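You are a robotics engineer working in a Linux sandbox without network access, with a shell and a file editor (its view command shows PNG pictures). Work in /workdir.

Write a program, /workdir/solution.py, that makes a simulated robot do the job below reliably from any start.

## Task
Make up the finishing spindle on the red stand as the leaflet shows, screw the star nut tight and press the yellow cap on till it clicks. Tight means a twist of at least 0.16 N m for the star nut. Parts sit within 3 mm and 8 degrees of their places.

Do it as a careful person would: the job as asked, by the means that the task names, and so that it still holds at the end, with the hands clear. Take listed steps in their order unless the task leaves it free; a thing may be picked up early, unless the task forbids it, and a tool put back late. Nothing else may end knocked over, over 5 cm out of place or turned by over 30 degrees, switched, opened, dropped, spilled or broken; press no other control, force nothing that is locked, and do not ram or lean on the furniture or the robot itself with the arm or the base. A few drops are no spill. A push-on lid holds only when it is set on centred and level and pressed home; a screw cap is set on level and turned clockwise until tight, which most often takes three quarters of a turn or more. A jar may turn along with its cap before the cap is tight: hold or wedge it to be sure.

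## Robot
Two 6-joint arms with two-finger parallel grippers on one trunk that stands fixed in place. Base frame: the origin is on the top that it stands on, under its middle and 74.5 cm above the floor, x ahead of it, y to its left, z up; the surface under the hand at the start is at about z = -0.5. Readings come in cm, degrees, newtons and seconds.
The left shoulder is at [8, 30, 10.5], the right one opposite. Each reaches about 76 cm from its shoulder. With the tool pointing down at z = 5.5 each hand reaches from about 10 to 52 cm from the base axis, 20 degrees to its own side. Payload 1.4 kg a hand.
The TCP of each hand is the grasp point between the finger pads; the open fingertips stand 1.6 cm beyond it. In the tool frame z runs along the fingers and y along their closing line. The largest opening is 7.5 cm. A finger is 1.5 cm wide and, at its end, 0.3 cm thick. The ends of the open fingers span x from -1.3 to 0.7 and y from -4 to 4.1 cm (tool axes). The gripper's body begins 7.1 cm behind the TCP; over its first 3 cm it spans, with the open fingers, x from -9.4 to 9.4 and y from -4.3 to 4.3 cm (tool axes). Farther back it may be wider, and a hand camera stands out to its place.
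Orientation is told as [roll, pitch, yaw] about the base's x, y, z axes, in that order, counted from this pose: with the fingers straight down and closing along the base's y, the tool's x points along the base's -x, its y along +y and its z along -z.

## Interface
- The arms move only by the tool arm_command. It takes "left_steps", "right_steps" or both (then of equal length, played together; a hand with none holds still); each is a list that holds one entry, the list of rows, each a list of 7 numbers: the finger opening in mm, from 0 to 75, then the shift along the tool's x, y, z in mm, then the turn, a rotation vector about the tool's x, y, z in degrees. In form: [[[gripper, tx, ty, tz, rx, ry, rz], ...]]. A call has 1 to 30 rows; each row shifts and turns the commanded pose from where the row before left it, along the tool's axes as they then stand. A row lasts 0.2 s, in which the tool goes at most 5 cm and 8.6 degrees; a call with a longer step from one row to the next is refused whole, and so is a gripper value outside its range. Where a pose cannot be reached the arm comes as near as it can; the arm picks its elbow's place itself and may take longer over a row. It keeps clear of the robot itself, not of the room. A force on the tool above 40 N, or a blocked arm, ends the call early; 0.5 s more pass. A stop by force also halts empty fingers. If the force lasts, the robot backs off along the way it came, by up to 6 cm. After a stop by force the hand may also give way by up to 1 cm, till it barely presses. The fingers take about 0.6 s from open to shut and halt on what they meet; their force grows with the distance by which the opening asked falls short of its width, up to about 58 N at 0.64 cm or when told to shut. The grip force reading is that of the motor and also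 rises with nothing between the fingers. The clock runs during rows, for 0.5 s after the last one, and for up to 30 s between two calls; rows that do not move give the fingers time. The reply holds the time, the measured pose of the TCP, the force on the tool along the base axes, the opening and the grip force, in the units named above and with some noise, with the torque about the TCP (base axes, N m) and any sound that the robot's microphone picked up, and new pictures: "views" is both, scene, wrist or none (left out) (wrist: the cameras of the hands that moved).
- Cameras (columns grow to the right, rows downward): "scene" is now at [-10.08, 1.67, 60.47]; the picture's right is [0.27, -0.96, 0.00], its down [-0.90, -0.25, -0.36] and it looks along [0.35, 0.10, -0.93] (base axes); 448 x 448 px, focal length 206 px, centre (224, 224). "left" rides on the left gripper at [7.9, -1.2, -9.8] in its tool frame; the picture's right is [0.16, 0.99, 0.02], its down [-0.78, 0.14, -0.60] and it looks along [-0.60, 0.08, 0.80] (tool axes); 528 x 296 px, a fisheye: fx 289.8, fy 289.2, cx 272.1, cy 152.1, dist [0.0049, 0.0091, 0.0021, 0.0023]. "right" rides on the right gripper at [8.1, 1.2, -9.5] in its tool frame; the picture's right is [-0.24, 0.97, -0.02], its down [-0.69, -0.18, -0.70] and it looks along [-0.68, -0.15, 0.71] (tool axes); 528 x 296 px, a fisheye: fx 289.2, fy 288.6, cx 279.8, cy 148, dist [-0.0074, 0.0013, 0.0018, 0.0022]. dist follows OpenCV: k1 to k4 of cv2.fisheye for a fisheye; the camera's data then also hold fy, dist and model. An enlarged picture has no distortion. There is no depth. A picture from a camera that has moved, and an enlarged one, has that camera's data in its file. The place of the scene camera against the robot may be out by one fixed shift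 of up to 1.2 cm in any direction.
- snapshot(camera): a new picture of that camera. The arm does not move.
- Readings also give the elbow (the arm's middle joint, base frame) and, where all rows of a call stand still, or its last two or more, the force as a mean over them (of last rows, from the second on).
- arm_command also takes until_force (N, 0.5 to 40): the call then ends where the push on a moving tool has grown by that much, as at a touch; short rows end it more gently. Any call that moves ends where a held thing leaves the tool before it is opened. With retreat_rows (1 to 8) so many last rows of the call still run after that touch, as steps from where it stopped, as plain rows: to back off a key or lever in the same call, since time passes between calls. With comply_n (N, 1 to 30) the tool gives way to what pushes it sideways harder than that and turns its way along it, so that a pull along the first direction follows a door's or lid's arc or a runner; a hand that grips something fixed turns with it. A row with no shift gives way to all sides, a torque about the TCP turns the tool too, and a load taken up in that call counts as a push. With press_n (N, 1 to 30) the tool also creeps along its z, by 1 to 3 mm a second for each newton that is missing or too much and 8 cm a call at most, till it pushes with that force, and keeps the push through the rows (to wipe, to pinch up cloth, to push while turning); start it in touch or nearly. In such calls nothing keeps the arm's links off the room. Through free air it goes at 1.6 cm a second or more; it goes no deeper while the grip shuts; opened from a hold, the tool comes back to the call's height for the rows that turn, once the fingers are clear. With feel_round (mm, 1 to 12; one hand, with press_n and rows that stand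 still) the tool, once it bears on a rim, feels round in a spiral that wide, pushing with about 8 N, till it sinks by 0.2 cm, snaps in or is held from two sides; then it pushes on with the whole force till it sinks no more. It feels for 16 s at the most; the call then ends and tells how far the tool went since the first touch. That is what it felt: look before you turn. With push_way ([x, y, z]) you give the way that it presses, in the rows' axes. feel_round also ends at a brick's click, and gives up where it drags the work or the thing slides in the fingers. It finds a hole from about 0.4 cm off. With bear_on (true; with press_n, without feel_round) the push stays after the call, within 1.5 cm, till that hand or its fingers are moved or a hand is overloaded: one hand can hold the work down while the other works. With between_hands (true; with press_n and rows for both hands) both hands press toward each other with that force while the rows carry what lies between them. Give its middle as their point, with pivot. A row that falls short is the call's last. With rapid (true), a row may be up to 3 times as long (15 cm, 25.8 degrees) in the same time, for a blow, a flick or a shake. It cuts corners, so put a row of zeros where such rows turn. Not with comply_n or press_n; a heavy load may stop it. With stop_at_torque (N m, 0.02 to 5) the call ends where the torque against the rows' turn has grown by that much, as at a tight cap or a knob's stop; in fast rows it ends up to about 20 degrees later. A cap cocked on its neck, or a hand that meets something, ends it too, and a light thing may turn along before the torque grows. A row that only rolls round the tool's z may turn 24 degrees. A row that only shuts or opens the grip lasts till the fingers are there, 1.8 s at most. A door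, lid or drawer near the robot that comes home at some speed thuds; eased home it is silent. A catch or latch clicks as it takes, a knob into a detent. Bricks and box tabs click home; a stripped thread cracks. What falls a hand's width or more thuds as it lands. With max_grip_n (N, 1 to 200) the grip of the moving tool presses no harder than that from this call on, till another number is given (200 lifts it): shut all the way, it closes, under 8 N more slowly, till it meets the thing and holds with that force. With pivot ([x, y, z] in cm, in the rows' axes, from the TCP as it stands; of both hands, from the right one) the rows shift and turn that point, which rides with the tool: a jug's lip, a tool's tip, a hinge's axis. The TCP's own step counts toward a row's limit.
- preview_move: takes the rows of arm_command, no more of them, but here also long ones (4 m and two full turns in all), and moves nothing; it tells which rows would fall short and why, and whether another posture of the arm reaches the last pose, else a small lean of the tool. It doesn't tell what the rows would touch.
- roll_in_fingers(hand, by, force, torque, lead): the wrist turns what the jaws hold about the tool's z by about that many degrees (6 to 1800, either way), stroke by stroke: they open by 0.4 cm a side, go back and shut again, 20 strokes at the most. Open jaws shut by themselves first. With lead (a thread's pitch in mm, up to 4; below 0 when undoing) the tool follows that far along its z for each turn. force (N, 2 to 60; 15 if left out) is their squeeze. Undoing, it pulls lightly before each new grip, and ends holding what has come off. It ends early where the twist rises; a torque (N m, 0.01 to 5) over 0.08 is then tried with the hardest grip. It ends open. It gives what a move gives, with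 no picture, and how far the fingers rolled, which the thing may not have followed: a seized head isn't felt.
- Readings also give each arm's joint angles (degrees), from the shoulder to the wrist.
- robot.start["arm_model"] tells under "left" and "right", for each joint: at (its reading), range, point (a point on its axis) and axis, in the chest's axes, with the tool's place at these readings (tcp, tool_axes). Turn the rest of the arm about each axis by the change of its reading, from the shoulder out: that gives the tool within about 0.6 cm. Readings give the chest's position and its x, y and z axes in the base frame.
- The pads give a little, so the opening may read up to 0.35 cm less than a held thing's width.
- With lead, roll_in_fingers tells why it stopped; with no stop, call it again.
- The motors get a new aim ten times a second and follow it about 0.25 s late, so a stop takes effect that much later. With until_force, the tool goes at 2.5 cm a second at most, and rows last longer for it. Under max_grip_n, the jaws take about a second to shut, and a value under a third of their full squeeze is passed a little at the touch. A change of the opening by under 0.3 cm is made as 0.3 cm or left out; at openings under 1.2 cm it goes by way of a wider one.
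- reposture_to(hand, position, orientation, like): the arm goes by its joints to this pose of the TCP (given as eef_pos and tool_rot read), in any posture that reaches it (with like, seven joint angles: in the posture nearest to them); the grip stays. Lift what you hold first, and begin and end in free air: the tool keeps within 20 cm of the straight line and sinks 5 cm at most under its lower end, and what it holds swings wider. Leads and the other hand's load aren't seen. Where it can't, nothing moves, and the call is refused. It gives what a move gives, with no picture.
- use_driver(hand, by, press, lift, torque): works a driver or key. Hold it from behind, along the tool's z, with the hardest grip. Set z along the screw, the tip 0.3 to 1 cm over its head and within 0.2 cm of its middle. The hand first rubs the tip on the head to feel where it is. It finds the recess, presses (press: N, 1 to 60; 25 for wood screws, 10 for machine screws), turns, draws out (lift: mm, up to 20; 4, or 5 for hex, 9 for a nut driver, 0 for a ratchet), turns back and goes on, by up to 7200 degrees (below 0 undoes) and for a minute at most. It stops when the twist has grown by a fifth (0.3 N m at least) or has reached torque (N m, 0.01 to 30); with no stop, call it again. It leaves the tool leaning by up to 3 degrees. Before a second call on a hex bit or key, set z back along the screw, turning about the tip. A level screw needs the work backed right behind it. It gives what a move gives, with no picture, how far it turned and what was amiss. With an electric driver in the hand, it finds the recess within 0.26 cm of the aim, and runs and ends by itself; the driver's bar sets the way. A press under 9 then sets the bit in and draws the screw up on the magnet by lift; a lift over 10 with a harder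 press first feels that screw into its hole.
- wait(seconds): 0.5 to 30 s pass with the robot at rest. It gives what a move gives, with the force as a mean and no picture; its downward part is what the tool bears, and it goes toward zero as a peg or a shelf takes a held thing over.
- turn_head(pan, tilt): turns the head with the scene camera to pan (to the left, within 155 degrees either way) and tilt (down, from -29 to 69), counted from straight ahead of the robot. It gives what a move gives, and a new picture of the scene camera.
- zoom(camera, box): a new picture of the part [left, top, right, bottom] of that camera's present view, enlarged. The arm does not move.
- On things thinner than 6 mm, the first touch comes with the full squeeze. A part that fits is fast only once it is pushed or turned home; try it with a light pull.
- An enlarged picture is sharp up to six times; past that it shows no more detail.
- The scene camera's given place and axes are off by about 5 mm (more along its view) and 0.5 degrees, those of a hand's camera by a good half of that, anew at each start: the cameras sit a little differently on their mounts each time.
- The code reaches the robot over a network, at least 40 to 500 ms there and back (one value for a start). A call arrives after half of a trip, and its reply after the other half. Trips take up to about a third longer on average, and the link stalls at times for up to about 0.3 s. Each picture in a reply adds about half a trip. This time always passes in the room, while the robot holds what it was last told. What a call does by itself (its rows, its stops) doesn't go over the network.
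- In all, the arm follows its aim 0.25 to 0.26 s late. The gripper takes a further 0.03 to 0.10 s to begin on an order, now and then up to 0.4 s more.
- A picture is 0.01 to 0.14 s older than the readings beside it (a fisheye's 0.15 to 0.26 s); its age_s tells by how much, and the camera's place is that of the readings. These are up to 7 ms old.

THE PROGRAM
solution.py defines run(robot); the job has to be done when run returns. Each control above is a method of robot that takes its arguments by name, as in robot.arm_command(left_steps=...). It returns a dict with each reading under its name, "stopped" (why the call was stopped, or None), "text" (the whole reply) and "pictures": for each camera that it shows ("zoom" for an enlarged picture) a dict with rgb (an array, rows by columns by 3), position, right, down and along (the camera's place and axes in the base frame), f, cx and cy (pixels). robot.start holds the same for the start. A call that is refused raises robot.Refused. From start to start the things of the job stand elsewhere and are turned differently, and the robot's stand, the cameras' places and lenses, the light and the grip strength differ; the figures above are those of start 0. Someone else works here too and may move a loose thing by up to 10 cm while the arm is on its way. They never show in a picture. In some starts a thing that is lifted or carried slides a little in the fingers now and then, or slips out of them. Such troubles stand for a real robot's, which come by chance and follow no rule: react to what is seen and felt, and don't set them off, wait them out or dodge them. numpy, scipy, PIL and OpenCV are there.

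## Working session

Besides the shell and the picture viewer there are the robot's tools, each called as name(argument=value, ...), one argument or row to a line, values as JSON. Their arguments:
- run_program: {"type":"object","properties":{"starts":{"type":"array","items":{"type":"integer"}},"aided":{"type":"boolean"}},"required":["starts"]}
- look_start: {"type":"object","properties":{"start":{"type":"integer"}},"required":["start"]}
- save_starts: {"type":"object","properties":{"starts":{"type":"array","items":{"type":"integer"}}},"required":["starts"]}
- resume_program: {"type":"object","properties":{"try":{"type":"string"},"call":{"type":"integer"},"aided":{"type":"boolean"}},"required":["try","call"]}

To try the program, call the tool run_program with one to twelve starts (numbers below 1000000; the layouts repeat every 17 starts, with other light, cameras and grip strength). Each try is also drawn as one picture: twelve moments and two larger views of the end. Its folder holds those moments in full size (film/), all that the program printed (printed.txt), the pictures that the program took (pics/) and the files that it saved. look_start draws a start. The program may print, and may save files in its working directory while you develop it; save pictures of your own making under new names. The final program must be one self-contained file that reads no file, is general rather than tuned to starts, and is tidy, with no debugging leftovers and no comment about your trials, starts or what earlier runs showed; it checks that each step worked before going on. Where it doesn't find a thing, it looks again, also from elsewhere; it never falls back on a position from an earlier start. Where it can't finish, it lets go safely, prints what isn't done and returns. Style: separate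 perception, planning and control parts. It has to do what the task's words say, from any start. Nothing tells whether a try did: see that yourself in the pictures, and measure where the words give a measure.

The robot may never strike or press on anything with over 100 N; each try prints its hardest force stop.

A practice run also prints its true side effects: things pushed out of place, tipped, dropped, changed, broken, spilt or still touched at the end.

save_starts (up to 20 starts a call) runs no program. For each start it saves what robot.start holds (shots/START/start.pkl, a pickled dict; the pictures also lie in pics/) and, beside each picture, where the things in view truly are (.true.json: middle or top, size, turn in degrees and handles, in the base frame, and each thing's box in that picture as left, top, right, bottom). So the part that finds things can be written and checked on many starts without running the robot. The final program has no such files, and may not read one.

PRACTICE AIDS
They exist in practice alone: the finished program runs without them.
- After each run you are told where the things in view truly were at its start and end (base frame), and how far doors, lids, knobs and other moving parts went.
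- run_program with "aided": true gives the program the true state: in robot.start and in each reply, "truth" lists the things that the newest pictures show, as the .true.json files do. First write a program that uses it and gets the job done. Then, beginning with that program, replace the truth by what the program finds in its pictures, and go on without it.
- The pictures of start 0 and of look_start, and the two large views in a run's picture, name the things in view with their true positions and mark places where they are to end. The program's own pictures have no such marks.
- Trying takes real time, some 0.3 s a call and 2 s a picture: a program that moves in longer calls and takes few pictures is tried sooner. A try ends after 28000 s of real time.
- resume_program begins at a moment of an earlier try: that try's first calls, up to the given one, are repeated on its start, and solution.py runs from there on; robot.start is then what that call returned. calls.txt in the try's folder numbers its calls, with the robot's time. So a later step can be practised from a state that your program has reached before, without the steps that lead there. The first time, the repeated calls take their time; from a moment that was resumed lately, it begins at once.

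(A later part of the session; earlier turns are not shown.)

```bash
cd /workdir && cat dev/i_job.py
```

```text
# ======================================================================================
# The job
# ======================================================================================


class Fitter:
    """What one arm can do on the bench."""

    PARKED = [(10, -40, 105, 42, 0, 0), (-30, -15, 80, 45, 0, 0)]
    TIGHT = 0.3
    NUT_GRIP = 15

    def __init__(self, arm, other, world):
        self.arm, self.other, self.world = arm, other, world
        self.knows_spindle = False

    def planner(self, target=None):
        return Planner(self.world, self.arm.hand, self.other.joints, target)

    def travel(self, pose):
        arm = self.arm
        arm.rest()
        way = pose and self.planner().route(arm.joints, arm.kin.joints(pose.p, pose.R), arm.balls())
        if not way:
            raise Trouble(f"the {arm.hand} arm has no free way")
        arm.swing(way)

    def park(self, posture=0):
        """Draw the arm up and back, where it hides little of the bench."""
        q = np.array(self.PARKED[posture], float) * [np.sign(self.arm.kin.base[1]), 1, 1, 1, 1, 1]
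        if np.abs(self.arm.joints - q).max() > 8:
            self.travel(self.arm.kin.pose(q))

    def go_and_face(self, poses, points):
        self.travel(self.planner().viewpoint(poses, self.arm.lens, points, self.arm.balls(), self.arm.grasp))

    def spindle_points(self):
        return self.world.tip + np.vstack([lifted(polygon(1.5, 6), z) for z in (0.5, -2, -4.5)])

    def see_spindle(self, doubt):
        """Where the spindle's tip is for this hand as it now stands."""
        arm, world = self.arm, self.world
        guess = Sighting(spindle_shape(world.stack), Pose(world.tip, world.stand.R), world.scale)
        spins = range(0, 60, 6) if NUT in world.stack else (0,)
        found = sight_close(arm.look(world.tip - 2.5 * UP, 7.5 + 2 * doubt), guess, doubt, spins)
        if found.support < 0.35:
            raise Trouble("the hand's camera does not make out the spindle")
        return arm.learn(found, world.tip, Calibration.ON_SHAFT if len(world.stack) < 6 else Calibration.ON_STACK).pose

    def study_spindle(self):
        """Sight the spindle from several sides, which shows how far the arm's joints are out."""
        world = self.world
        radial = bearing(world.tip - self.arm.kin.base)
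        for i, (swerve, tilt, back, aside) in enumerate([(0, 36, 5, 0), (25, 44, 1, 0), (0, 34, 1, 6), (0, 34, 1, -6), (-25, 44, 1, 0)]):
            self.go_and_face([Pose(world.tip + turn(2, radial + swerve * share) @ [-back - more, aside, 3.5 + 2 * (i == 0)],
                                   hand_axes(radial + swerve * share, tilt + lean))
                              for share in (1, 0.5) for more in (0, 4) for lean in (0, -6, 8)], self.spindle_points())
            self.see_spindle(3.0 if i == 0 else 1.2)
        self.knows_spindle = True

    def look_down_on(self, place):
        poses = [Pose(place + height * UP - (0.75 * height + tilt / 2) * heading(azimuth), hand_axes(azimuth, tilt))
                 for height, tilt in [(12, 0), (16, 10)] for azimuth in self.planner().azimuths(place, 20)]
        self.go_and_face(poses, place + lifted(polygon(6, 8), 0))
        return self.arm.look(place, 32)

    def see_part(self, part, doubt):
        arm, kind = self.arm, part.kind
        view = arm.look(part.pose.p + kind.height / 2 * UP, 2 * (kind.radius + doubt) + 0.5)
        guess = Sighting(kind.shape, part.pose, self.world.scale)
        found = sight_close(view, guess, doubt, (-10, 0, 10) if kind is NUT and doubt > 1 else (0,))
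        return sight_bore(view, found) if kind in WHEELS else found

    def see_held(self):
        """Renew the grasp by where the part now sits in the fingers."""
        arm, kind = self.arm, self.arm.grasp.kind
        if arm.reading("grip_width") < 0.7 * arm.grasp.width:
            raise Trouble(f"the {kind.name} is not in the fingers")
        guess = arm.grasp.part(arm.pose)
        found = sight_held(arm.look(guess.point(kind.height / 2), 2 * kind.radius + 2.5), replace(guess, scale=self.world.scale))
        if found.support < 0.35:
            raise Trouble(f"the {kind.name} does not sit in the fingers as it should")
        arm.grasp = Grasp.seen(kind, found, arm.pose)
        return arm.grasp

    def pick(self, part, grasp, azimuth):
        arm, kind = self.arm, part.kind
        if not self.knows_spindle:
            self.study_spindle()
        arm.opening = grasp.opening
        self.go_and_face([grasp.at(part.pose.p + 6.5 * UP - back * heading(azimuth), azimuth, pivot)
                          for pivot in (0, -8, -16, 10, 20) for back in (0, 2.5, 5)],
                         part.pose.p + lifted(polygon(kind.grip_radius + 2, 8), kind.height - 0.8))
        seen = part
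        for doubt, height in ((3.0, 2.0), (0.8, 0.8)):
            found = self.see_part(seen, doubt)
            if found.support < 0.4:
                self.world.forget(part)
                raise Trouble(f"the {kind.name} is not where it was seen")
            found = arm.learn(found, part.pose.p, Calibration.ON_TABLE)
            seen = Part(kind, Pose(found.pose.p, turn(2, found.pose.yaw)))
            if kind.six_sided:
                azimuth += wrap(seen.pose.yaw - azimuth, 60)
                part.pose, part.turn_known = Pose(part.pose.p, seen.pose.R), True
            if self.planner(part).table_costs(grasp, part.pose.p, [azimuth])[0] == np.inf:
                raise Trouble(f"the {kind.name} cannot be taken from this side")
            arm.move(grasp.at(seen.pose.p + height * UP, azimuth))
        arm.settle(0.15)
        arm.move(grasp.at(seen.pose.p, azimuth), 0.5, free=False)
        self.take(grasp, kind.force)
        self.world.forget(part)
        arm.move(grasp.at(seen.pose.p + 3 * UP, azimuth), 1.0)
        self.see_held()

    def take(self, grasp, force):
        if abs(self.arm.grip(0, force) - grasp.width) > 0.65:
            self.arm.grip(grasp.opening)
            raise Trouble(f"the fingers did not close on the {grasp.kind.name}")
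        self.arm.grasp = grasp

    def let_go(self):
        grasp, self.arm.grasp = self.arm.grasp, None
        self.arm.grip(grasp.opening)

    def set_down(self, place):
        arm, grasp = self.arm, self.arm.grasp
        _, azimuth = self.planner().setting_down(grasp, place)
        self.travel(grasp.at(place + 5 * UP, azimuth))
        arm.move(grasp.at(place, azimuth), 0.7, free=False)
        self.let_go()
        self.world.loose.append(Part(grasp.kind, Pose(place, turn(2, azimuth + grasp.twist))))
        arm.move(grasp.at(place + 5 * UP, azimuth))

    def hover(self):
        """Bring the held part upright over the spindle's tip; returns the tip and the hand's azimuth."""
        arm, world = self.arm, self.world
        grasp = arm.grasp
        cost, azimuth = self.planner().mounting(grasp)
        if cost == np.inf:
            raise Trouble(f"the {grasp.kind.name} cannot be put on as it is held")
        if grasp.kind in WHEELS:
            poses = [grasp.at(world.tip + 2.5 * UP + turn(2, azimuth) @ [-back, aside, 0], azimuth, pivot)
                     for back in (1, 4) for pivot in (0, -7) for aside in (7, -7, 8.5, -8.5, 10, -10, 12, -12)]
        else:
            poses = [grasp.at(world.tip + HOVER * UP, azimuth)]
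        self.go_and_face(poses, self.spindle_points())
        tip = self.see_spindle(1.0).p
        arm.move(grasp.at(tip + HOVER * UP, azimuth))
        if grasp.kind not in WHEELS:
            tip = self.see_spindle(0.5).p
        grasp = self.see_held()
        if grasp.kind in WHEELS:
            azimuth += wrap(world.stand.yaw - grasp.twist - azimuth, 60)
        arm.move(grasp.at(tip + UP, azimuth), 0.5)
        arm.settle(0.08 if grasp.kind in (NUT, CAP) else 0.15)
        return tip, azimuth

    def lower(self, tip, azimuth, depth, pivot=0.0):
        """Lower the held part until its underside is at depth from the tip; returns by how much it fell short."""
        self.arm.move(self.arm.grasp.at(tip + depth * UP, azimuth, pivot), 0.7, free=False)
        return self.arm.miss[2]

    def thread(self):
        """Slip the held part over the spindle's tip; returns the tip and the hand's azimuth.

        A narrow bore may land on the tip's rim. It is then lifted and set down again, a little elsewhere each time.
        """
        arm, kind = self.arm, self.arm.grasp.kind
        depth, entered = (-1.5, -0.65) if kind is CAP else (-1.8, -0.8)
        for spread in (0.03, 0.05, 0.08):
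            tip, azimuth = self.hover()
            grasp, drift = arm.grasp, np.zeros(3)
            for touch in range(10 if kind in (NUT, CAP) else 2):
                spot = tip + spread * touch ** 0.5 * heading(137.5 * touch) - drift
                if depth + self.lower(spot, azimuth, depth) < entered:
                    if abs(self.see_held().tilt - grasp.tilt) < 12:
                        arm.grasp = grasp
                        return tip, azimuth
                    break
                drift += (arm.miss * [1, 1, 0] - drift) / (touch + 1.5)
                arm.move(grasp.at(spot + 0.6 * UP, azimuth), 0.7)
            arm.move(grasp.at(tip + 3 * UP, azimuth))
            self.see_held()
        raise Trouble(f"the {kind.name} does not go over the spindle's tip")

    def slide_down(self, tip, azimuth):
        """Take a threaded part down the shaft to its seat, let go and come off the spindle."""
        arm, world = self.arm, self.world
        grasp, seat = arm.grasp, world.seat[2] - world.tip[2]
        _, pivot, gap = (0, 0, 0.4 * (grasp.kind is NUT)) if grasp.kind in (NUT, CAP) else self.planner().lowering(grasp, azimuth)
        entered = max(THREADED, seat + gap)
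        try:
            for swerve in (0, 3, -3, 6, -6, 10, -10, 16, -16, 30, -30):
                if self.lower(tip, azimuth + swerve, entered) < 1.2:
                    azimuth += swerve
                    break
            if seat + gap < THREADED:
                for depth in np.linspace(THREADED, seat + gap, int((THREADED - seat - gap) / 4) + 2):
                    if self.lower(tip, azimuth, depth, pivot) > 1.8:
                        break
        finally:
            self.let_go()
            arm.move(grasp.at(tip + entered * UP, azimuth, pivot))
            arm.move(grasp.at(tip + HOVER * UP, azimuth, pivot / 2))

    def mount(self):
        self.slide_down(*self.thread())

    @contextmanager
    def around(self, grasp, place, azimuth):
        """Sight a part that is on the spindle and yield its pose; afterwards let go and come off the spindle."""
        arm, world, kind = self.arm, self.world, grasp.kind
        if not self.knows_spindle:
            self.study_spindle()
        arm.opening = grasp.opening
        over = grasp.at(world.tip + HOVER * UP, azimuth)
        self.travel(over)
        view = arm.look(place + kind.height / 2 * UP, 2 * kind.radius + 3)
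        found = sight_close(view, Sighting(kind.shape, Pose(place), world.scale), 1.2, range(0, 60, 6 if kind is NUT else 60))
        if found.support < 0.35:
            raise Trouble(f"the hand's camera does not make out the {kind.name} on the spindle")
        try:
            yield found.pose
        finally:
            arm.rest()
            arm.grasp = None
            arm.grip(grasp.opening)
            arm.move(arm.aim.shifted(UP))
            arm.move(over)

    def twist(self, grasp, place, start):
        """Grip the nut and turn it a little, slowly; returns the largest twist (N m) that it took."""
        arm, moments = self.arm, []
        for ahead in (5, 0, -2, -4, -6, -8, -10):
            arm.move(grasp.at(place, start + ahead), free=ahead >= 0)
            moments.append(arm.reading("moment")[2])
            if ahead == 0:
                self.take(grasp, self.NUT_GRIP)
        return max(moments[2:]) - moments[1]

    def tighten(self, grasp, place, azimuth):
        """Run the nut down in strokes of a sixth of a turn until it stops, then measure the twist that it takes."""
        arm, end = self.arm, azimuth - 30
        for _ in range(5):
            with self.around(grasp, place, azimuth) as nut:
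                place = np.append(nut.p[:2], self.world.seat[2] + 0.45)
                if self.twist(grasp, place, azimuth + 3 + wrap(nut.yaw - azimuth - 3, 60)) > self.TIGHT:
                    return
                with suppress(Trouble):
                    for _ in range(50):
                        arm.move(grasp.at(place, end), 2.6, free=False, stop_at_torque=self.TIGHT)
                        self.let_go()
                        arm.move(grasp.at(place, end + 60), 2.6)
                        self.take(grasp, self.NUT_GRIP)
        raise Trouble("the star nut does not come tight")

    def press_home(self, grasp, place, azimuth):
        """Press the cap down, harder and harder, until it clicks."""
        arm = self.arm
        with self.around(grasp, place, azimuth) as cap:
            arm.move(grasp.at(cap.p + 0.3 * UP, azimuth), 0.7)
            arm.settle(0.12)
            self.take(grasp, 40)
            arm.move(grasp.at(cap.p - 0.5 * UP, azimuth), 0.7, free=False)
            for force in range(4, 35, 3):
                arm.press(cap.p, force)
                if arm.link.heard_click():
                    return
        raise Trouble("the cap did not click")

    def reseat(self, grasp, place, azimuth):
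        """Take hold of a part that hangs on the spindle and work it down."""
        with self.around(grasp, place, azimuth) as part:
            self.arm.move(grasp.at(part.p, azimuth), 0.7)
            self.take(grasp, grasp.kind.force)
            self.slide_down(np.append(part.p[:2], self.world.tip[2]), azimuth)
```

```bash
cd /workdir && cat dev/g_planning.py dev/h_control.py
```

```text
# ======================================================================================
# Planning
# ======================================================================================

OPEN = 7.5
FINGERTIP = np.array([0.55, 0.0, 1.58])
HOVER = 2.0
THREADED = -6.0


@dataclass
class Grasp:
    """The tool's pose in a frame at the part's underside: z along the bore, x the way the fingers lean.

    Twist is the bearing, in that frame, of a corner of the part's hexagon.
    """

    kind: Kind
    scale: float
    tool: Pose
    twist: float = 0.0

    @classmethod
    def leaning(cls, kind, scale, tilt, twist=0.0):
        R = hand_axes(0, tilt)
        return cls(kind, scale, Pose(np.array(kind.fingertip) * scale - R @ FINGERTIP, R), twist)

    @classmethod
    def seen(cls, kind, sighting, tool):
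        z = sighting.pose.axis
        x = unit(np.cross(tool.R[:, 1], z))
        frame = Pose(sighting.pose.p, np.column_stack([x, np.cross(z, x), z])).inverse()
        return cls(kind, sighting.scale, frame @ tool, (frame @ sighting.pose).yaw * (kind is NUT))

    @property
    def tilt(self):
        return float(np.degrees(np.arctan2(self.tool.axis[0], -self.tool.axis[2])))

    @property
    def width(self):
        return 2 * self.kind.grip_radius * self.scale

    @property
    def opening(self):
        return min(self.width + 1.8, OPEN)

    def at(self, place, azimuth, pivot=0.0):
        """The tool's pose with the part upright at a place, the hand leant over by pivot about the pads."""
        pads = (self.kind.fingertip[2] + self.kind.height) / 2 * self.scale * UP
        return Pose(place, turn(2, azimuth)) @ self.tool.turned([0, -pivot, 0], pads)

    def part(self, tool):
        return Sighting(self.kind.shape, tool @ self.tool.inverse() @ Pose(np.zeros(3), turn(2, self.twist)), self.scale)

    def balls(self):
        radius, height = self.kind.radius * self.scale, self.kind.height * self.scale
        size = min(1.1, height / 2)
        rim = self.tool.inverse()(lifted(polygon(radius - size, 14), size))
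        return np.column_stack([rim, np.full(len(rim), size)])


def hand_balls(opening, fingertips=True):
    """Balls (x, y, z, radius) that stand for the hand, in the tool frame."""
    half = opening / 2
    side = [(x, half + y, z, r) for x, y, z, r in [(0, 0.7, -2.5, 0.7), (-2.5, 0.5, -1.2, 0.5), (-0.5, 1.1, -4.7, 1.1),
                                                   (-4.5, 1.1, -3.8, 1.1), (-8, 1.1, -5.5, 1.1)]]
    side += [(0, half + 0.2, 0.9, 0.7)] * fingertips + [(-4.4, 6.3 - half, -6.5, 0.8)]
    side += [(x, y, -7.1, 1.3) for x in (-8.3, -6.4, -4.5, -2.6, -0.7) for y in (0.8, 3.1)]
    middle = [(-8.2, 0, -9.4, 1.5), (-4.4, 0, -11, 2.9), (-4.4, 0, -14, 2.9), (1, 0, -11.8, 0.8), (3, 0, -11.6, 1.0),
              (5.5, 0, -11.3, 1.2), (8.8, 1.3, -10.8, 1.9), (8.8, -1.3, -10.8, 1.9)]
    return np.array(side + [(x, -y, z, r) for x, y, z, r in side] + middle)


def arm_balls(hand, q, in_hand):
    """Centres and radii of the balls of one arm at many joint angles: first its links, then what is in_hand."""
    shoulder, elbow, knuckle, wrist, tcp, R = ARMS[hand].chain(q)
    links = [shoulder + share * (elbow - shoulder) for share in (0, 0.2, 0.4, 0.6, 0.8)]
    links += [elbow + share * (knuckle - elbow) for share in (0, 0.25, 0.5, 0.75, 1)] + [wrist]
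    radii = [5.0, 4.0, 3.8, 3.8, 4.0, 5.5, 7.0, 6.0, 4.5, 4.5, 4.0]
    centres = np.concatenate([np.stack(links, -2), tcp[..., None, :] + in_hand[:, :3] @ R.swapaxes(-1, -2)], -2)
    return centres, np.concatenate([radii, in_hand[:, 3]])


def rod_distance(points, a, b):
    share = np.clip(((points - a) * (b - a)).sum(-1) / ((b - a) ** 2).sum(-1), 0, 1)
    return np.linalg.norm(points - a - share[..., None] * (b - a), axis=-1)


def box_distance(points, low, high):
    beyond = np.maximum(np.asarray(low) - points, points - high)
    return np.linalg.norm(np.maximum(beyond, 0), axis=-1) + np.minimum(beyond.max(-1), 0)


def post_distance(points, top, radius):
    out, over = np.linalg.norm(points[..., :2] - top[:2], axis=-1) - radius, points[..., 2] - top[2]
    return np.hypot(np.maximum(out, 0), np.maximum(over, 0)) + np.minimum(np.maximum(out, over), 0)


class Planner:
    """Plans for one arm, among the known things and beside the other arm at its joint angles."""

    MAST = np.array([[0.0, 0.0, 0.0], [-18.0, 0.0, 61.0]])

    def __init__(self, world, hand, other_joints=None, target=None):
        self.world, self.hand, self.kin, self.target = world, hand, ARMS[hand], target
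        self.other = None
        if other_joints is not None:
            self.other = ARMS[HANDS[hand == "left"]].chain(other_joints)

    def room(self, q, in_hand):
        """The clearance of the arm at each of many joint angles."""
        world, scale = self.world, self.world.scale
        centres, radii = arm_balls(self.hand, q, in_hand)
        own = rod_distance(centres[..., 11:, :], centres[..., :1, :], centres[..., 5:6, :]) - 4.5 - radii[11:]
        centres, radii = centres[..., 3:, :], radii[3:]
        gaps = [centres[..., 2] - world.table, rod_distance(centres, *self.MAST) - 2.8,
                post_distance(centres, 3 * UP, 5.5),
                post_distance(centres, world.tip, 0.5), post_distance(centres, world.tip - 3.5 * UP, 1.0),
                box_distance(world.stand.inverse()(centres), [-7.5, -7.5, 0], [7.5, 7.5, 1.9]),
                post_distance(centres, world.seat, max([4.0] + [kind.radius for kind in world.stack]))]
        for kin in ARMS.values():
            gaps += [post_distance(centres, kin.base + 12 * UP, 4.2),
                     box_distance(centres - kin.base, [-4, -10.3, 0], [4, 10.3, 2.5])]
        for part in world.loose:
            if part is not self.target:
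                gaps.append(post_distance(centres, part.pose.p + part.kind.height * scale * UP, part.kind.radius + 0.3))
        if world.leaflet:
            size = world.leaflet.scale * LEAFLET_SIZE
            gaps.append(box_distance(world.leaflet.pose.inverse()(centres), [-size[0] / 2, 0, -1], size * [0.5, 1, 1]) - 1)
        if self.other:
            shoulder, elbow, _, wrist, tcp, R = self.other
            gaps += [rod_distance(centres, a, b) - radius for a, b, radius in
                     [(shoulder, elbow, 5), (elbow, wrist, 8), (wrist, tcp, 9), (wrist, tcp + R @ [9, 0, -11], 4)]]
        return np.nan_to_num(np.minimum((np.min(gaps, 0) - radii).min(-1), own.min(-1)), nan=-9.0)

    def strain(self, poses, in_hand):
        """How awkward each tool pose is: zero if roomy and well within reach, infinite if impossible."""
        q = self.kin.along(poses)
        room, margin = self.room(q, in_hand), self.kin.margin(q)
        cost = 2 * np.maximum(2.5 - room, 0) ** 2 + (np.maximum(18 - margin, 0) / 4) ** 2
        cost += (np.maximum(55 - q[:, 2], 0) / 12) ** 2 + (q[:, 4] / 30) ** 2 + (q[:, 5] / 70) ** 2
        return np.where((room > 0.4) & (margin > 3), cost, np.inf)

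    def azimuths(self, place, step=10):
        return bearing(place - self.kin.base) + np.arange(-120, 121, step)

    def station(self, swing, radius=26.0, height=31.0, tilt=46.0):
        return Pose(self.kin.base + radius * heading(swing) + height * UP, hand_axes(swing, tilt))

    def route(self, start, goal, in_hand):
        """Joint angles to pass through on the way from start to goal, or None."""
        ends = [self.kin.pose(start), self.kin.pose(goal)]
        vias = [end.shifted(shift) for end in ends for shift in (5 * UP, 12 * UP, -6 * end.axis)]
        vias += [self.station(swing, *where) for swing in (start[0], goal[0])
                 for where in [(), (16, 30, 42), (38, 32, 52), (26, 14, 20), (38, 14, 25)]]
        nodes = self.kin.along(vias)
        nodes = np.vstack([start, goal, nodes[self.kin.margin(nodes) > 5]])
        limits = np.minimum(self.room(nodes, in_hand) - 0.3, 0.7)
        limits[2:] = 0.7
        costs = np.zeros((len(nodes),) * 2)
        for i, j in itertools.combinations(range(len(nodes)), 2):
            length = np.linalg.norm((nodes[j] - nodes[i]) * [1, 1, 1, 0.5, 0.5, 0.3]) + 5
            room = self.room(np.linspace(nodes[i], nodes[j], int(length / 2) + 1), in_hand)
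            if room.min() > min(limits[i], limits[j]):
                costs[i, j] = length + 4 * (np.maximum(3 - room, 0) ** 2).sum()
            if (i, j) == (0, 1) and room.min() > min(2.5, room[0] - 0.1, room[-1] - 0.1) and costs[i, j] < length + 60:
                return [goal]
        before = shortest_path(costs, directed=False, indices=1, return_predecessors=True)[1]
        way, node = [], 0
        while before[node] >= 0:
            node = before[node]
            way.append(nodes[node])
        return way or None

    def lowering(self, grasp, azimuth):
        """How to take a part down the shaft: (cost, pivot, height above its seat at which it is let go).

        The hand's plate stops at the spindle's tip, so for a low seat the hand first leans over about its pads.
        """
        world, balls = self.world, hand_balls(grasp.opening, fingertips=False)
        gaps = np.arange(0.5, 8.1, 0.75)
        threaded = max(world.tip[2] + THREADED - world.seat[2], 0.5)
        upper = [grasp.at(world.tip + HOVER * UP, azimuth), grasp.at(world.seat + threaded * UP, azimuth)]
        entry, best = self.strain(upper, balls).max(), (np.inf, 0.0, 0.0)
        for pivot in [0.0] + [tilt - grasp.tilt for tilt in (50, 56, 62, 66) if grasp.tilt < tilt and threaded > 3]:
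            if entry < np.inf:
                poses = [grasp.at(world.seat + gap * UP, azimuth, pivot) for gap in [*gaps[gaps < threaded], threaded]]
                costs = np.maximum.accumulate(self.strain(poses, balls)[::-1])[::-1][:len(gaps)]
                costs = entry + costs / 2 + pivot / 15 + 0.5 * gaps[:len(costs)] ** 2
                best = min(best, (costs.min(), pivot, min(gaps[costs.argmin()], threaded)))
        return best

    def mounting_costs(self, grasp, azimuths):
        if grasp.kind in (NUT, CAP):
            balls = hand_balls(grasp.opening, fingertips=False)
            places = (self.world.tip + HOVER * UP, self.world.seat + UP)
            return np.max([self.strain([grasp.at(place, a) for a in azimuths], balls) for place in places], 0)
        return np.array([self.lowering(grasp, azimuth)[0] for azimuth in azimuths])

    def mounting(self, grasp):
        """The cost and the hand's azimuth for putting a held part on the spindle."""
        azimuths = self.azimuths(self.world.tip, 15)[3:-3]
        if grasp.kind in WHEELS:
            middle = azimuths.mean()
            azimuths = middle + wrap(self.world.stand.yaw - grasp.twist - middle, 60) + np.array([-60, 0, 60])
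        costs = self.mounting_costs(grasp, azimuths)
        return costs.min(), azimuths[costs.argmin()]

    def regrip(self, kind, place):
        """How to take hold of a part on the spindle: (cost, grasp, azimuth). A nut needs room for a sixth of a turn."""
        azimuths, options = self.azimuths(place), []
        if kind in WHEELS:
            azimuths = azimuths[::6] + wrap(self.world.stand.yaw - azimuths[0], 60)
        for tilt in range(22, 67, 4):
            grasp = Grasp.leaning(kind, self.world.scale, tilt)
            balls = hand_balls(grasp.opening, fingertips=False)
            stations = [(self.world.tip + HOVER * UP, 0), (place, 0)] + [(place, -32), (place, 32)] * (kind is NUT)
            costs = sum(self.strain([grasp.at(at, a + swerve) for a in azimuths], balls) for at, swerve in stations)
            options.append((costs.min() + ((tilt - kind.tilt) / 8) ** 2, grasp, azimuths[costs.argmin()]))
        return min(options, key=lambda option: option[0])

    def table_costs(self, grasp, place, azimuths):
        balls = hand_balls(grasp.opening, fingertips=False)
        *low, over, behind = (self.strain([grasp.at(place + z * UP - back * heading(a), a) for a in azimuths], balls)
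                              for z, back in [(0, 0), (3, 0), (6.5, 0), (6.5, 5)])
        return np.max([*low, np.minimum(over, behind + 2)], 0)

    def picks(self, part, to_mount=True):
        """Ways to take a part off the table, to mount it or just to move it, best first: (cost, grasp, azimuth)."""
        azimuths, options = self.azimuths(part.pose.p), []
        if part.kind.six_sided:
            azimuths = azimuths[::6] + wrap(part.pose.yaw - azimuths[0], 60)
        for tilt in range(10 if to_mount else -26, 58, 4):
            grasp = Grasp.leaning(part.kind, self.world.scale, tilt)
            costs = self.table_costs(grasp, part.pose.p, azimuths)
            if not to_mount:
                costs += ((tilt - 20) / 16) ** 2
            elif costs.min() < np.inf:
                costs += ((tilt - part.kind.tilt) / 8) ** 2 + self.mounting(grasp)[0]
            options += [(costs[i], grasp, azimuths[i]) for i in costs.argsort()[:5] if costs[i] < np.inf]
        return sorted(options, key=lambda option: option[0])

    def setting_down(self, grasp, place):
        """The cost and the hand's azimuth for putting a held part on the table."""
        azimuths = self.azimuths(place)
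        costs = self.table_costs(grasp, place, azimuths)
        return costs.min(), azimuths[costs.argmin()]

    def viewpoint(self, poses, lens, points, in_hand, grasp=None):
        """Of some tool poses, the one from which the hand's camera sees the points best, or None."""
        costs = self.strain(poses, in_hand) + np.arange(len(poses)) / len(poses)
        for i, pose in enumerate(poses):
            view = lens.seen_from(pose @ lens.pose)
            pixels = view.project(points)
            border = np.minimum(pixels, view.size - pixels).min(1)
            costs[i] += (np.maximum(30 - border, 0) ** 2).mean() / 30
            costs[i] += 60 * np.mean([self.world.hides(point, view.pose.p) for point in points])
            if grasp:
                held = grasp.part(pose).pose.inverse()
                costs[i] += 60 * np.mean(~grasp.kind.shape.visible(held(points), held(view.pose.p)))
        return poses[costs.argmin()] if costs.min() < np.inf else None


# ======================================================================================
# Control
# ======================================================================================


class Trouble(Exception):
    """A step did not work."""


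class Link:
    """The robot, with its newest readings and what it has heard."""

    def __init__(self, robot):
        self.robot, self.readings, self.sounds = robot, robot.start, []

    def call(self, control, **arguments):
        try:
            reply = getattr(self.robot, control)(**arguments)
        except self.robot.Refused as refusal:
            raise Trouble(f"{control} was refused: {refusal}") from refusal
        if "left_eef_pos" in reply:
            self.readings = reply
            self.sounds += [line for line in reply["text"].splitlines() if line.startswith("heard")]
        return reply

    def heard_click(self):
        return any(word in sound for sound in self.sounds for word in ("snap", "click"))

    def zoom(self, camera, view, pixel, half):
        half = int(np.clip(half, 37, view.size.min() / 2 - 1))
        u, v = np.clip(pixel, half, view.size - 1 - half).astype(int).tolist()
        return View(self.call("zoom", camera=camera, box=[u - half, v - half, u + half, v + half])["pictures"]["zoom"])


class Head:
    """The scene camera. Its views are placed as the calibration has it, once there is one."""

    TILT = 62

    def __init__(self, link):
        self.link, self.calibration, self.pan, self.whole = link, None, None, None

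    def placed(self, view):
        return view.seen_from(view.pose.shifted(self.calibration.scene_shift())) if self.calibration else view

    def face(self, pan):
        if pan != self.pan:
            self.whole = View(self.link.call("turn_head", pan=float(pan), tilt=self.TILT)["pictures"]["scene"])
            self.pan = pan
        return self.placed(self.whole)

    def look(self, points, margin, pan=None):
        """An enlarged picture of some points with a margin (cm) around them."""
        middle = np.mean(points, 0)
        if pan is None:
            pan = 45 * np.fix(bearing(middle + [10, 0, 0]) / 55)
        view = self.face(pan)
        pixels = view.project(points)
        low, high = pixels.min(0), pixels.max(0)
        half = (high - low).max() / 2 + margin * view.pixels_per_cm(middle)
        return self.placed(self.link.zoom("scene", view, (low + high) / 2, half))


class Arm:
    """One arm. Friction makes each joint stop short of its order, so orders lead by the lag last seen that way."""

    FRICTION = np.array([0.5, 1.0, 1.1, 1.3, 0.9, 0.7])
    BACKLASH = np.array([0.16, 0.04, 0.03, 0.1, 0.18, 0.1])
    STIFFNESS = np.radians([80, 80, 80, 10, 10, 10])
    NOTICED = np.array([0.06, 0.06, 0.06, 0.15, 0.15, 0.4])

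    def __init__(self, link, hand, calibration):
        self.link, self.hand, self.kin, self.calibration = link, hand, ARMS[hand], calibration
        self.goal = self.order = self.motors()
        self.side = np.zeros(6)
        self.lags = np.array([-self.FRICTION, self.FRICTION])
        self.opening, self.grasp = OPEN, None
        view = View(link.robot.start["pictures"][hand])
        self.mount = self.kin.pose(self.order).inverse() @ view.pose
        fingers = sight_fingers(view.seen_from(self.mount), self.reading("grip_width"))
        self.lens = view.seen_from(self.mount.shifted(-fingers.pose.p))

    def reading(self, name):
        return self.link.readings[f"{self.hand}_{name}"]

    def motors(self):
        R = Rotation.from_euler("xyz", self.reading("tool_rot"), degrees=True).as_matrix() @ TOOL_DOWN
        return self.kin.joints(np.array(self.reading("eef_pos")), R)

    def true(self, q):
        return q + self.calibration.joint_error(self.hand, q)

    def slack(self):
        return self.BACKLASH * self.side

    @property
    def joints(self):
        return self.true(self.motors() - self.slack())

    @property
    def pose(self):
        return self.kin.pose(self.joints)

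    @property
    def aim(self):
        return self.kin.pose(self.true(self.goal))

    @property
    def miss(self):
        return self.pose.p - self.aim.p

    def balls(self):
        balls = hand_balls(self.reading("grip_width"))
        return np.vstack([balls, self.grasp.balls()]) if self.grasp else balls

    def lead(self):
        return self.slack() + self.lags[0] + (self.lags[1] - self.lags[0]) * (self.side + 1) / 2

    def rows(self, orders, length=4.8, angle=8.3):
        rows, last = [], self.kin.pose(self.order)
        for order in orders:
            for pose in last.steps_to(self.kin.pose(order), length, angle):
                step, last = last.inverse() @ pose, pose
                rows.append([10.0 * float(self.opening), *(10 * step.p).tolist(), *to_rotvec(step.R).tolist()])
        return rows

    def send(self, orders, **options):
        orders = np.clip(orders, self.kin.low, self.kin.high)
        rows, self.order = self.rows(orders), orders[-1]
        for first in range(0, len(rows), 30):
            reply = self.link.call("arm_command", **{f"{self.hand}_steps": [rows[first:first + 30]]}, **options)
            if reply["stopped"] or "out of reach" in reply["text"]:
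                self.rest()
                raise Trouble(f"the {self.hand} arm did not finish a move: {reply['stopped'] or 'out of reach'}")

    def rest(self):
        """Order the arm to just where it is."""
        self.order = np.clip(self.motors(), self.kin.low, self.kin.high)
        pose = self.kin.pose(self.order)
        self.link.call("reposture_to", hand=self.hand, position=pose.p.tolist(), like=list(self.reading("joint angles")),
                       orientation=Rotation.from_matrix(pose.R @ TOOL_DOWN).as_euler("xyz", degrees=True).tolist())
        self.goal, self.side = self.motors(), np.zeros(6)

    def can_follow(self, path):
        """Whether the robot's own checks let the arm pass through these true joint angles."""
        rows = self.rows(path - self.calibration.joint_error(self.hand, np.array(path)), 1e3, 1e3)
        return "short" not in self.link.call("preview_move", **{f"{self.hand}_steps": [rows]})["text"]

    def follow(self, path, free=True, extra=0.0, **options):
        """Pass through true joint angles, a row for each. A move that ends in free air renews the lags."""
        if not np.isfinite(path).all():
            raise Trouble(f"a pose is beyond the {self.hand} arm's reach")
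        orders = []
        for q in path - self.calibration.joint_error(self.hand, path):
            self.side, self.goal = np.clip(self.side + 12 * (q - self.goal), -1, 1), q
            orders.append(q + self.lead() + extra)
        self.send(orders + orders[-1:] * 2, **options)
        if free:
            self.renew_lags()

    def renew_lags(self):
        lag = np.clip(self.order - self.motors(), -3.5 * self.FRICTION, 3.5 * self.FRICTION)
        self.lags = np.where([self.side == -1, self.side == 1], lag, self.lags)

    def move(self, target, speed=1.5, **options):
        self.follow(self.kin.along(self.aim.steps_to(target, speed, 3 * speed)), **options)

    def swing(self, way):
        path = [self.true(self.goal)]
        for q in way:
            shares = np.linspace(0, 1, int(np.abs((q - path[-1]) / [4, 3, 4, 5, 5, 6]).max()) + 4)[1:, None]
            path += list(path[-1] + (q - path[-1]) * (shares - np.sin(2 * np.pi * shares) / 10))
        self.follow(np.array(path))
        if np.linalg.norm(self.miss) > 3.5:
            raise Trouble(f"the {self.hand} arm did not get where it was sent")

    def settle(self, tolerance):
        for _ in range(8):
            error = self.goal + self.slack() - self.motors()
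            if np.linalg.norm(self.miss * [1, 1, 0.5]) < tolerance and np.abs(error).max() < 1:
                return
            self.side = np.where(np.abs(error) > self.NOTICED, np.sign(error), self.side)
            self.send([self.goal + self.lead()] * 2)
            self.renew_lags()

    def press(self, point, force):
        """Bear down on a point with about this force."""
        q = self.true(self.goal)
        self.follow(q[None], free=False, extra=self.kin.torques(q, point, -force * UP) / self.STIFFNESS)

    def grip(self, opening, force=200):
        self.opening = opening
        self.send([self.order], max_grip_n=force)
        return self.reading("grip_width")

    def look(self, point, size):
        """An enlarged picture, about size across, of the surroundings of a point."""
        view = self.lens.seen_from(self.pose @ self.lens.pose)
        half = view.f[0] * np.arctan2(size / 2, np.linalg.norm(point - view.pose.p))
        return self.link.zoom(self.hand, view, view.project(point), half).seen_from(view.pose)

    def learn(self, sighting, landmark, spread):
        """Calibrate by a sighting just made; it is returned as it lies after that."""
        seen, eye, world = self.pose.inverse() @ sighting.pose, self.lens.pose.p, self.calibration.world
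        self.calibration.learn(self.hand, self.motors() - self.slack(), eye, seen, landmark, spread)
        seen = Pose(eye + (seen.p - eye) * world.scale / sighting.scale, seen.R)
        return replace(sighting, pose=self.pose @ seen, scale=world.scale)
```

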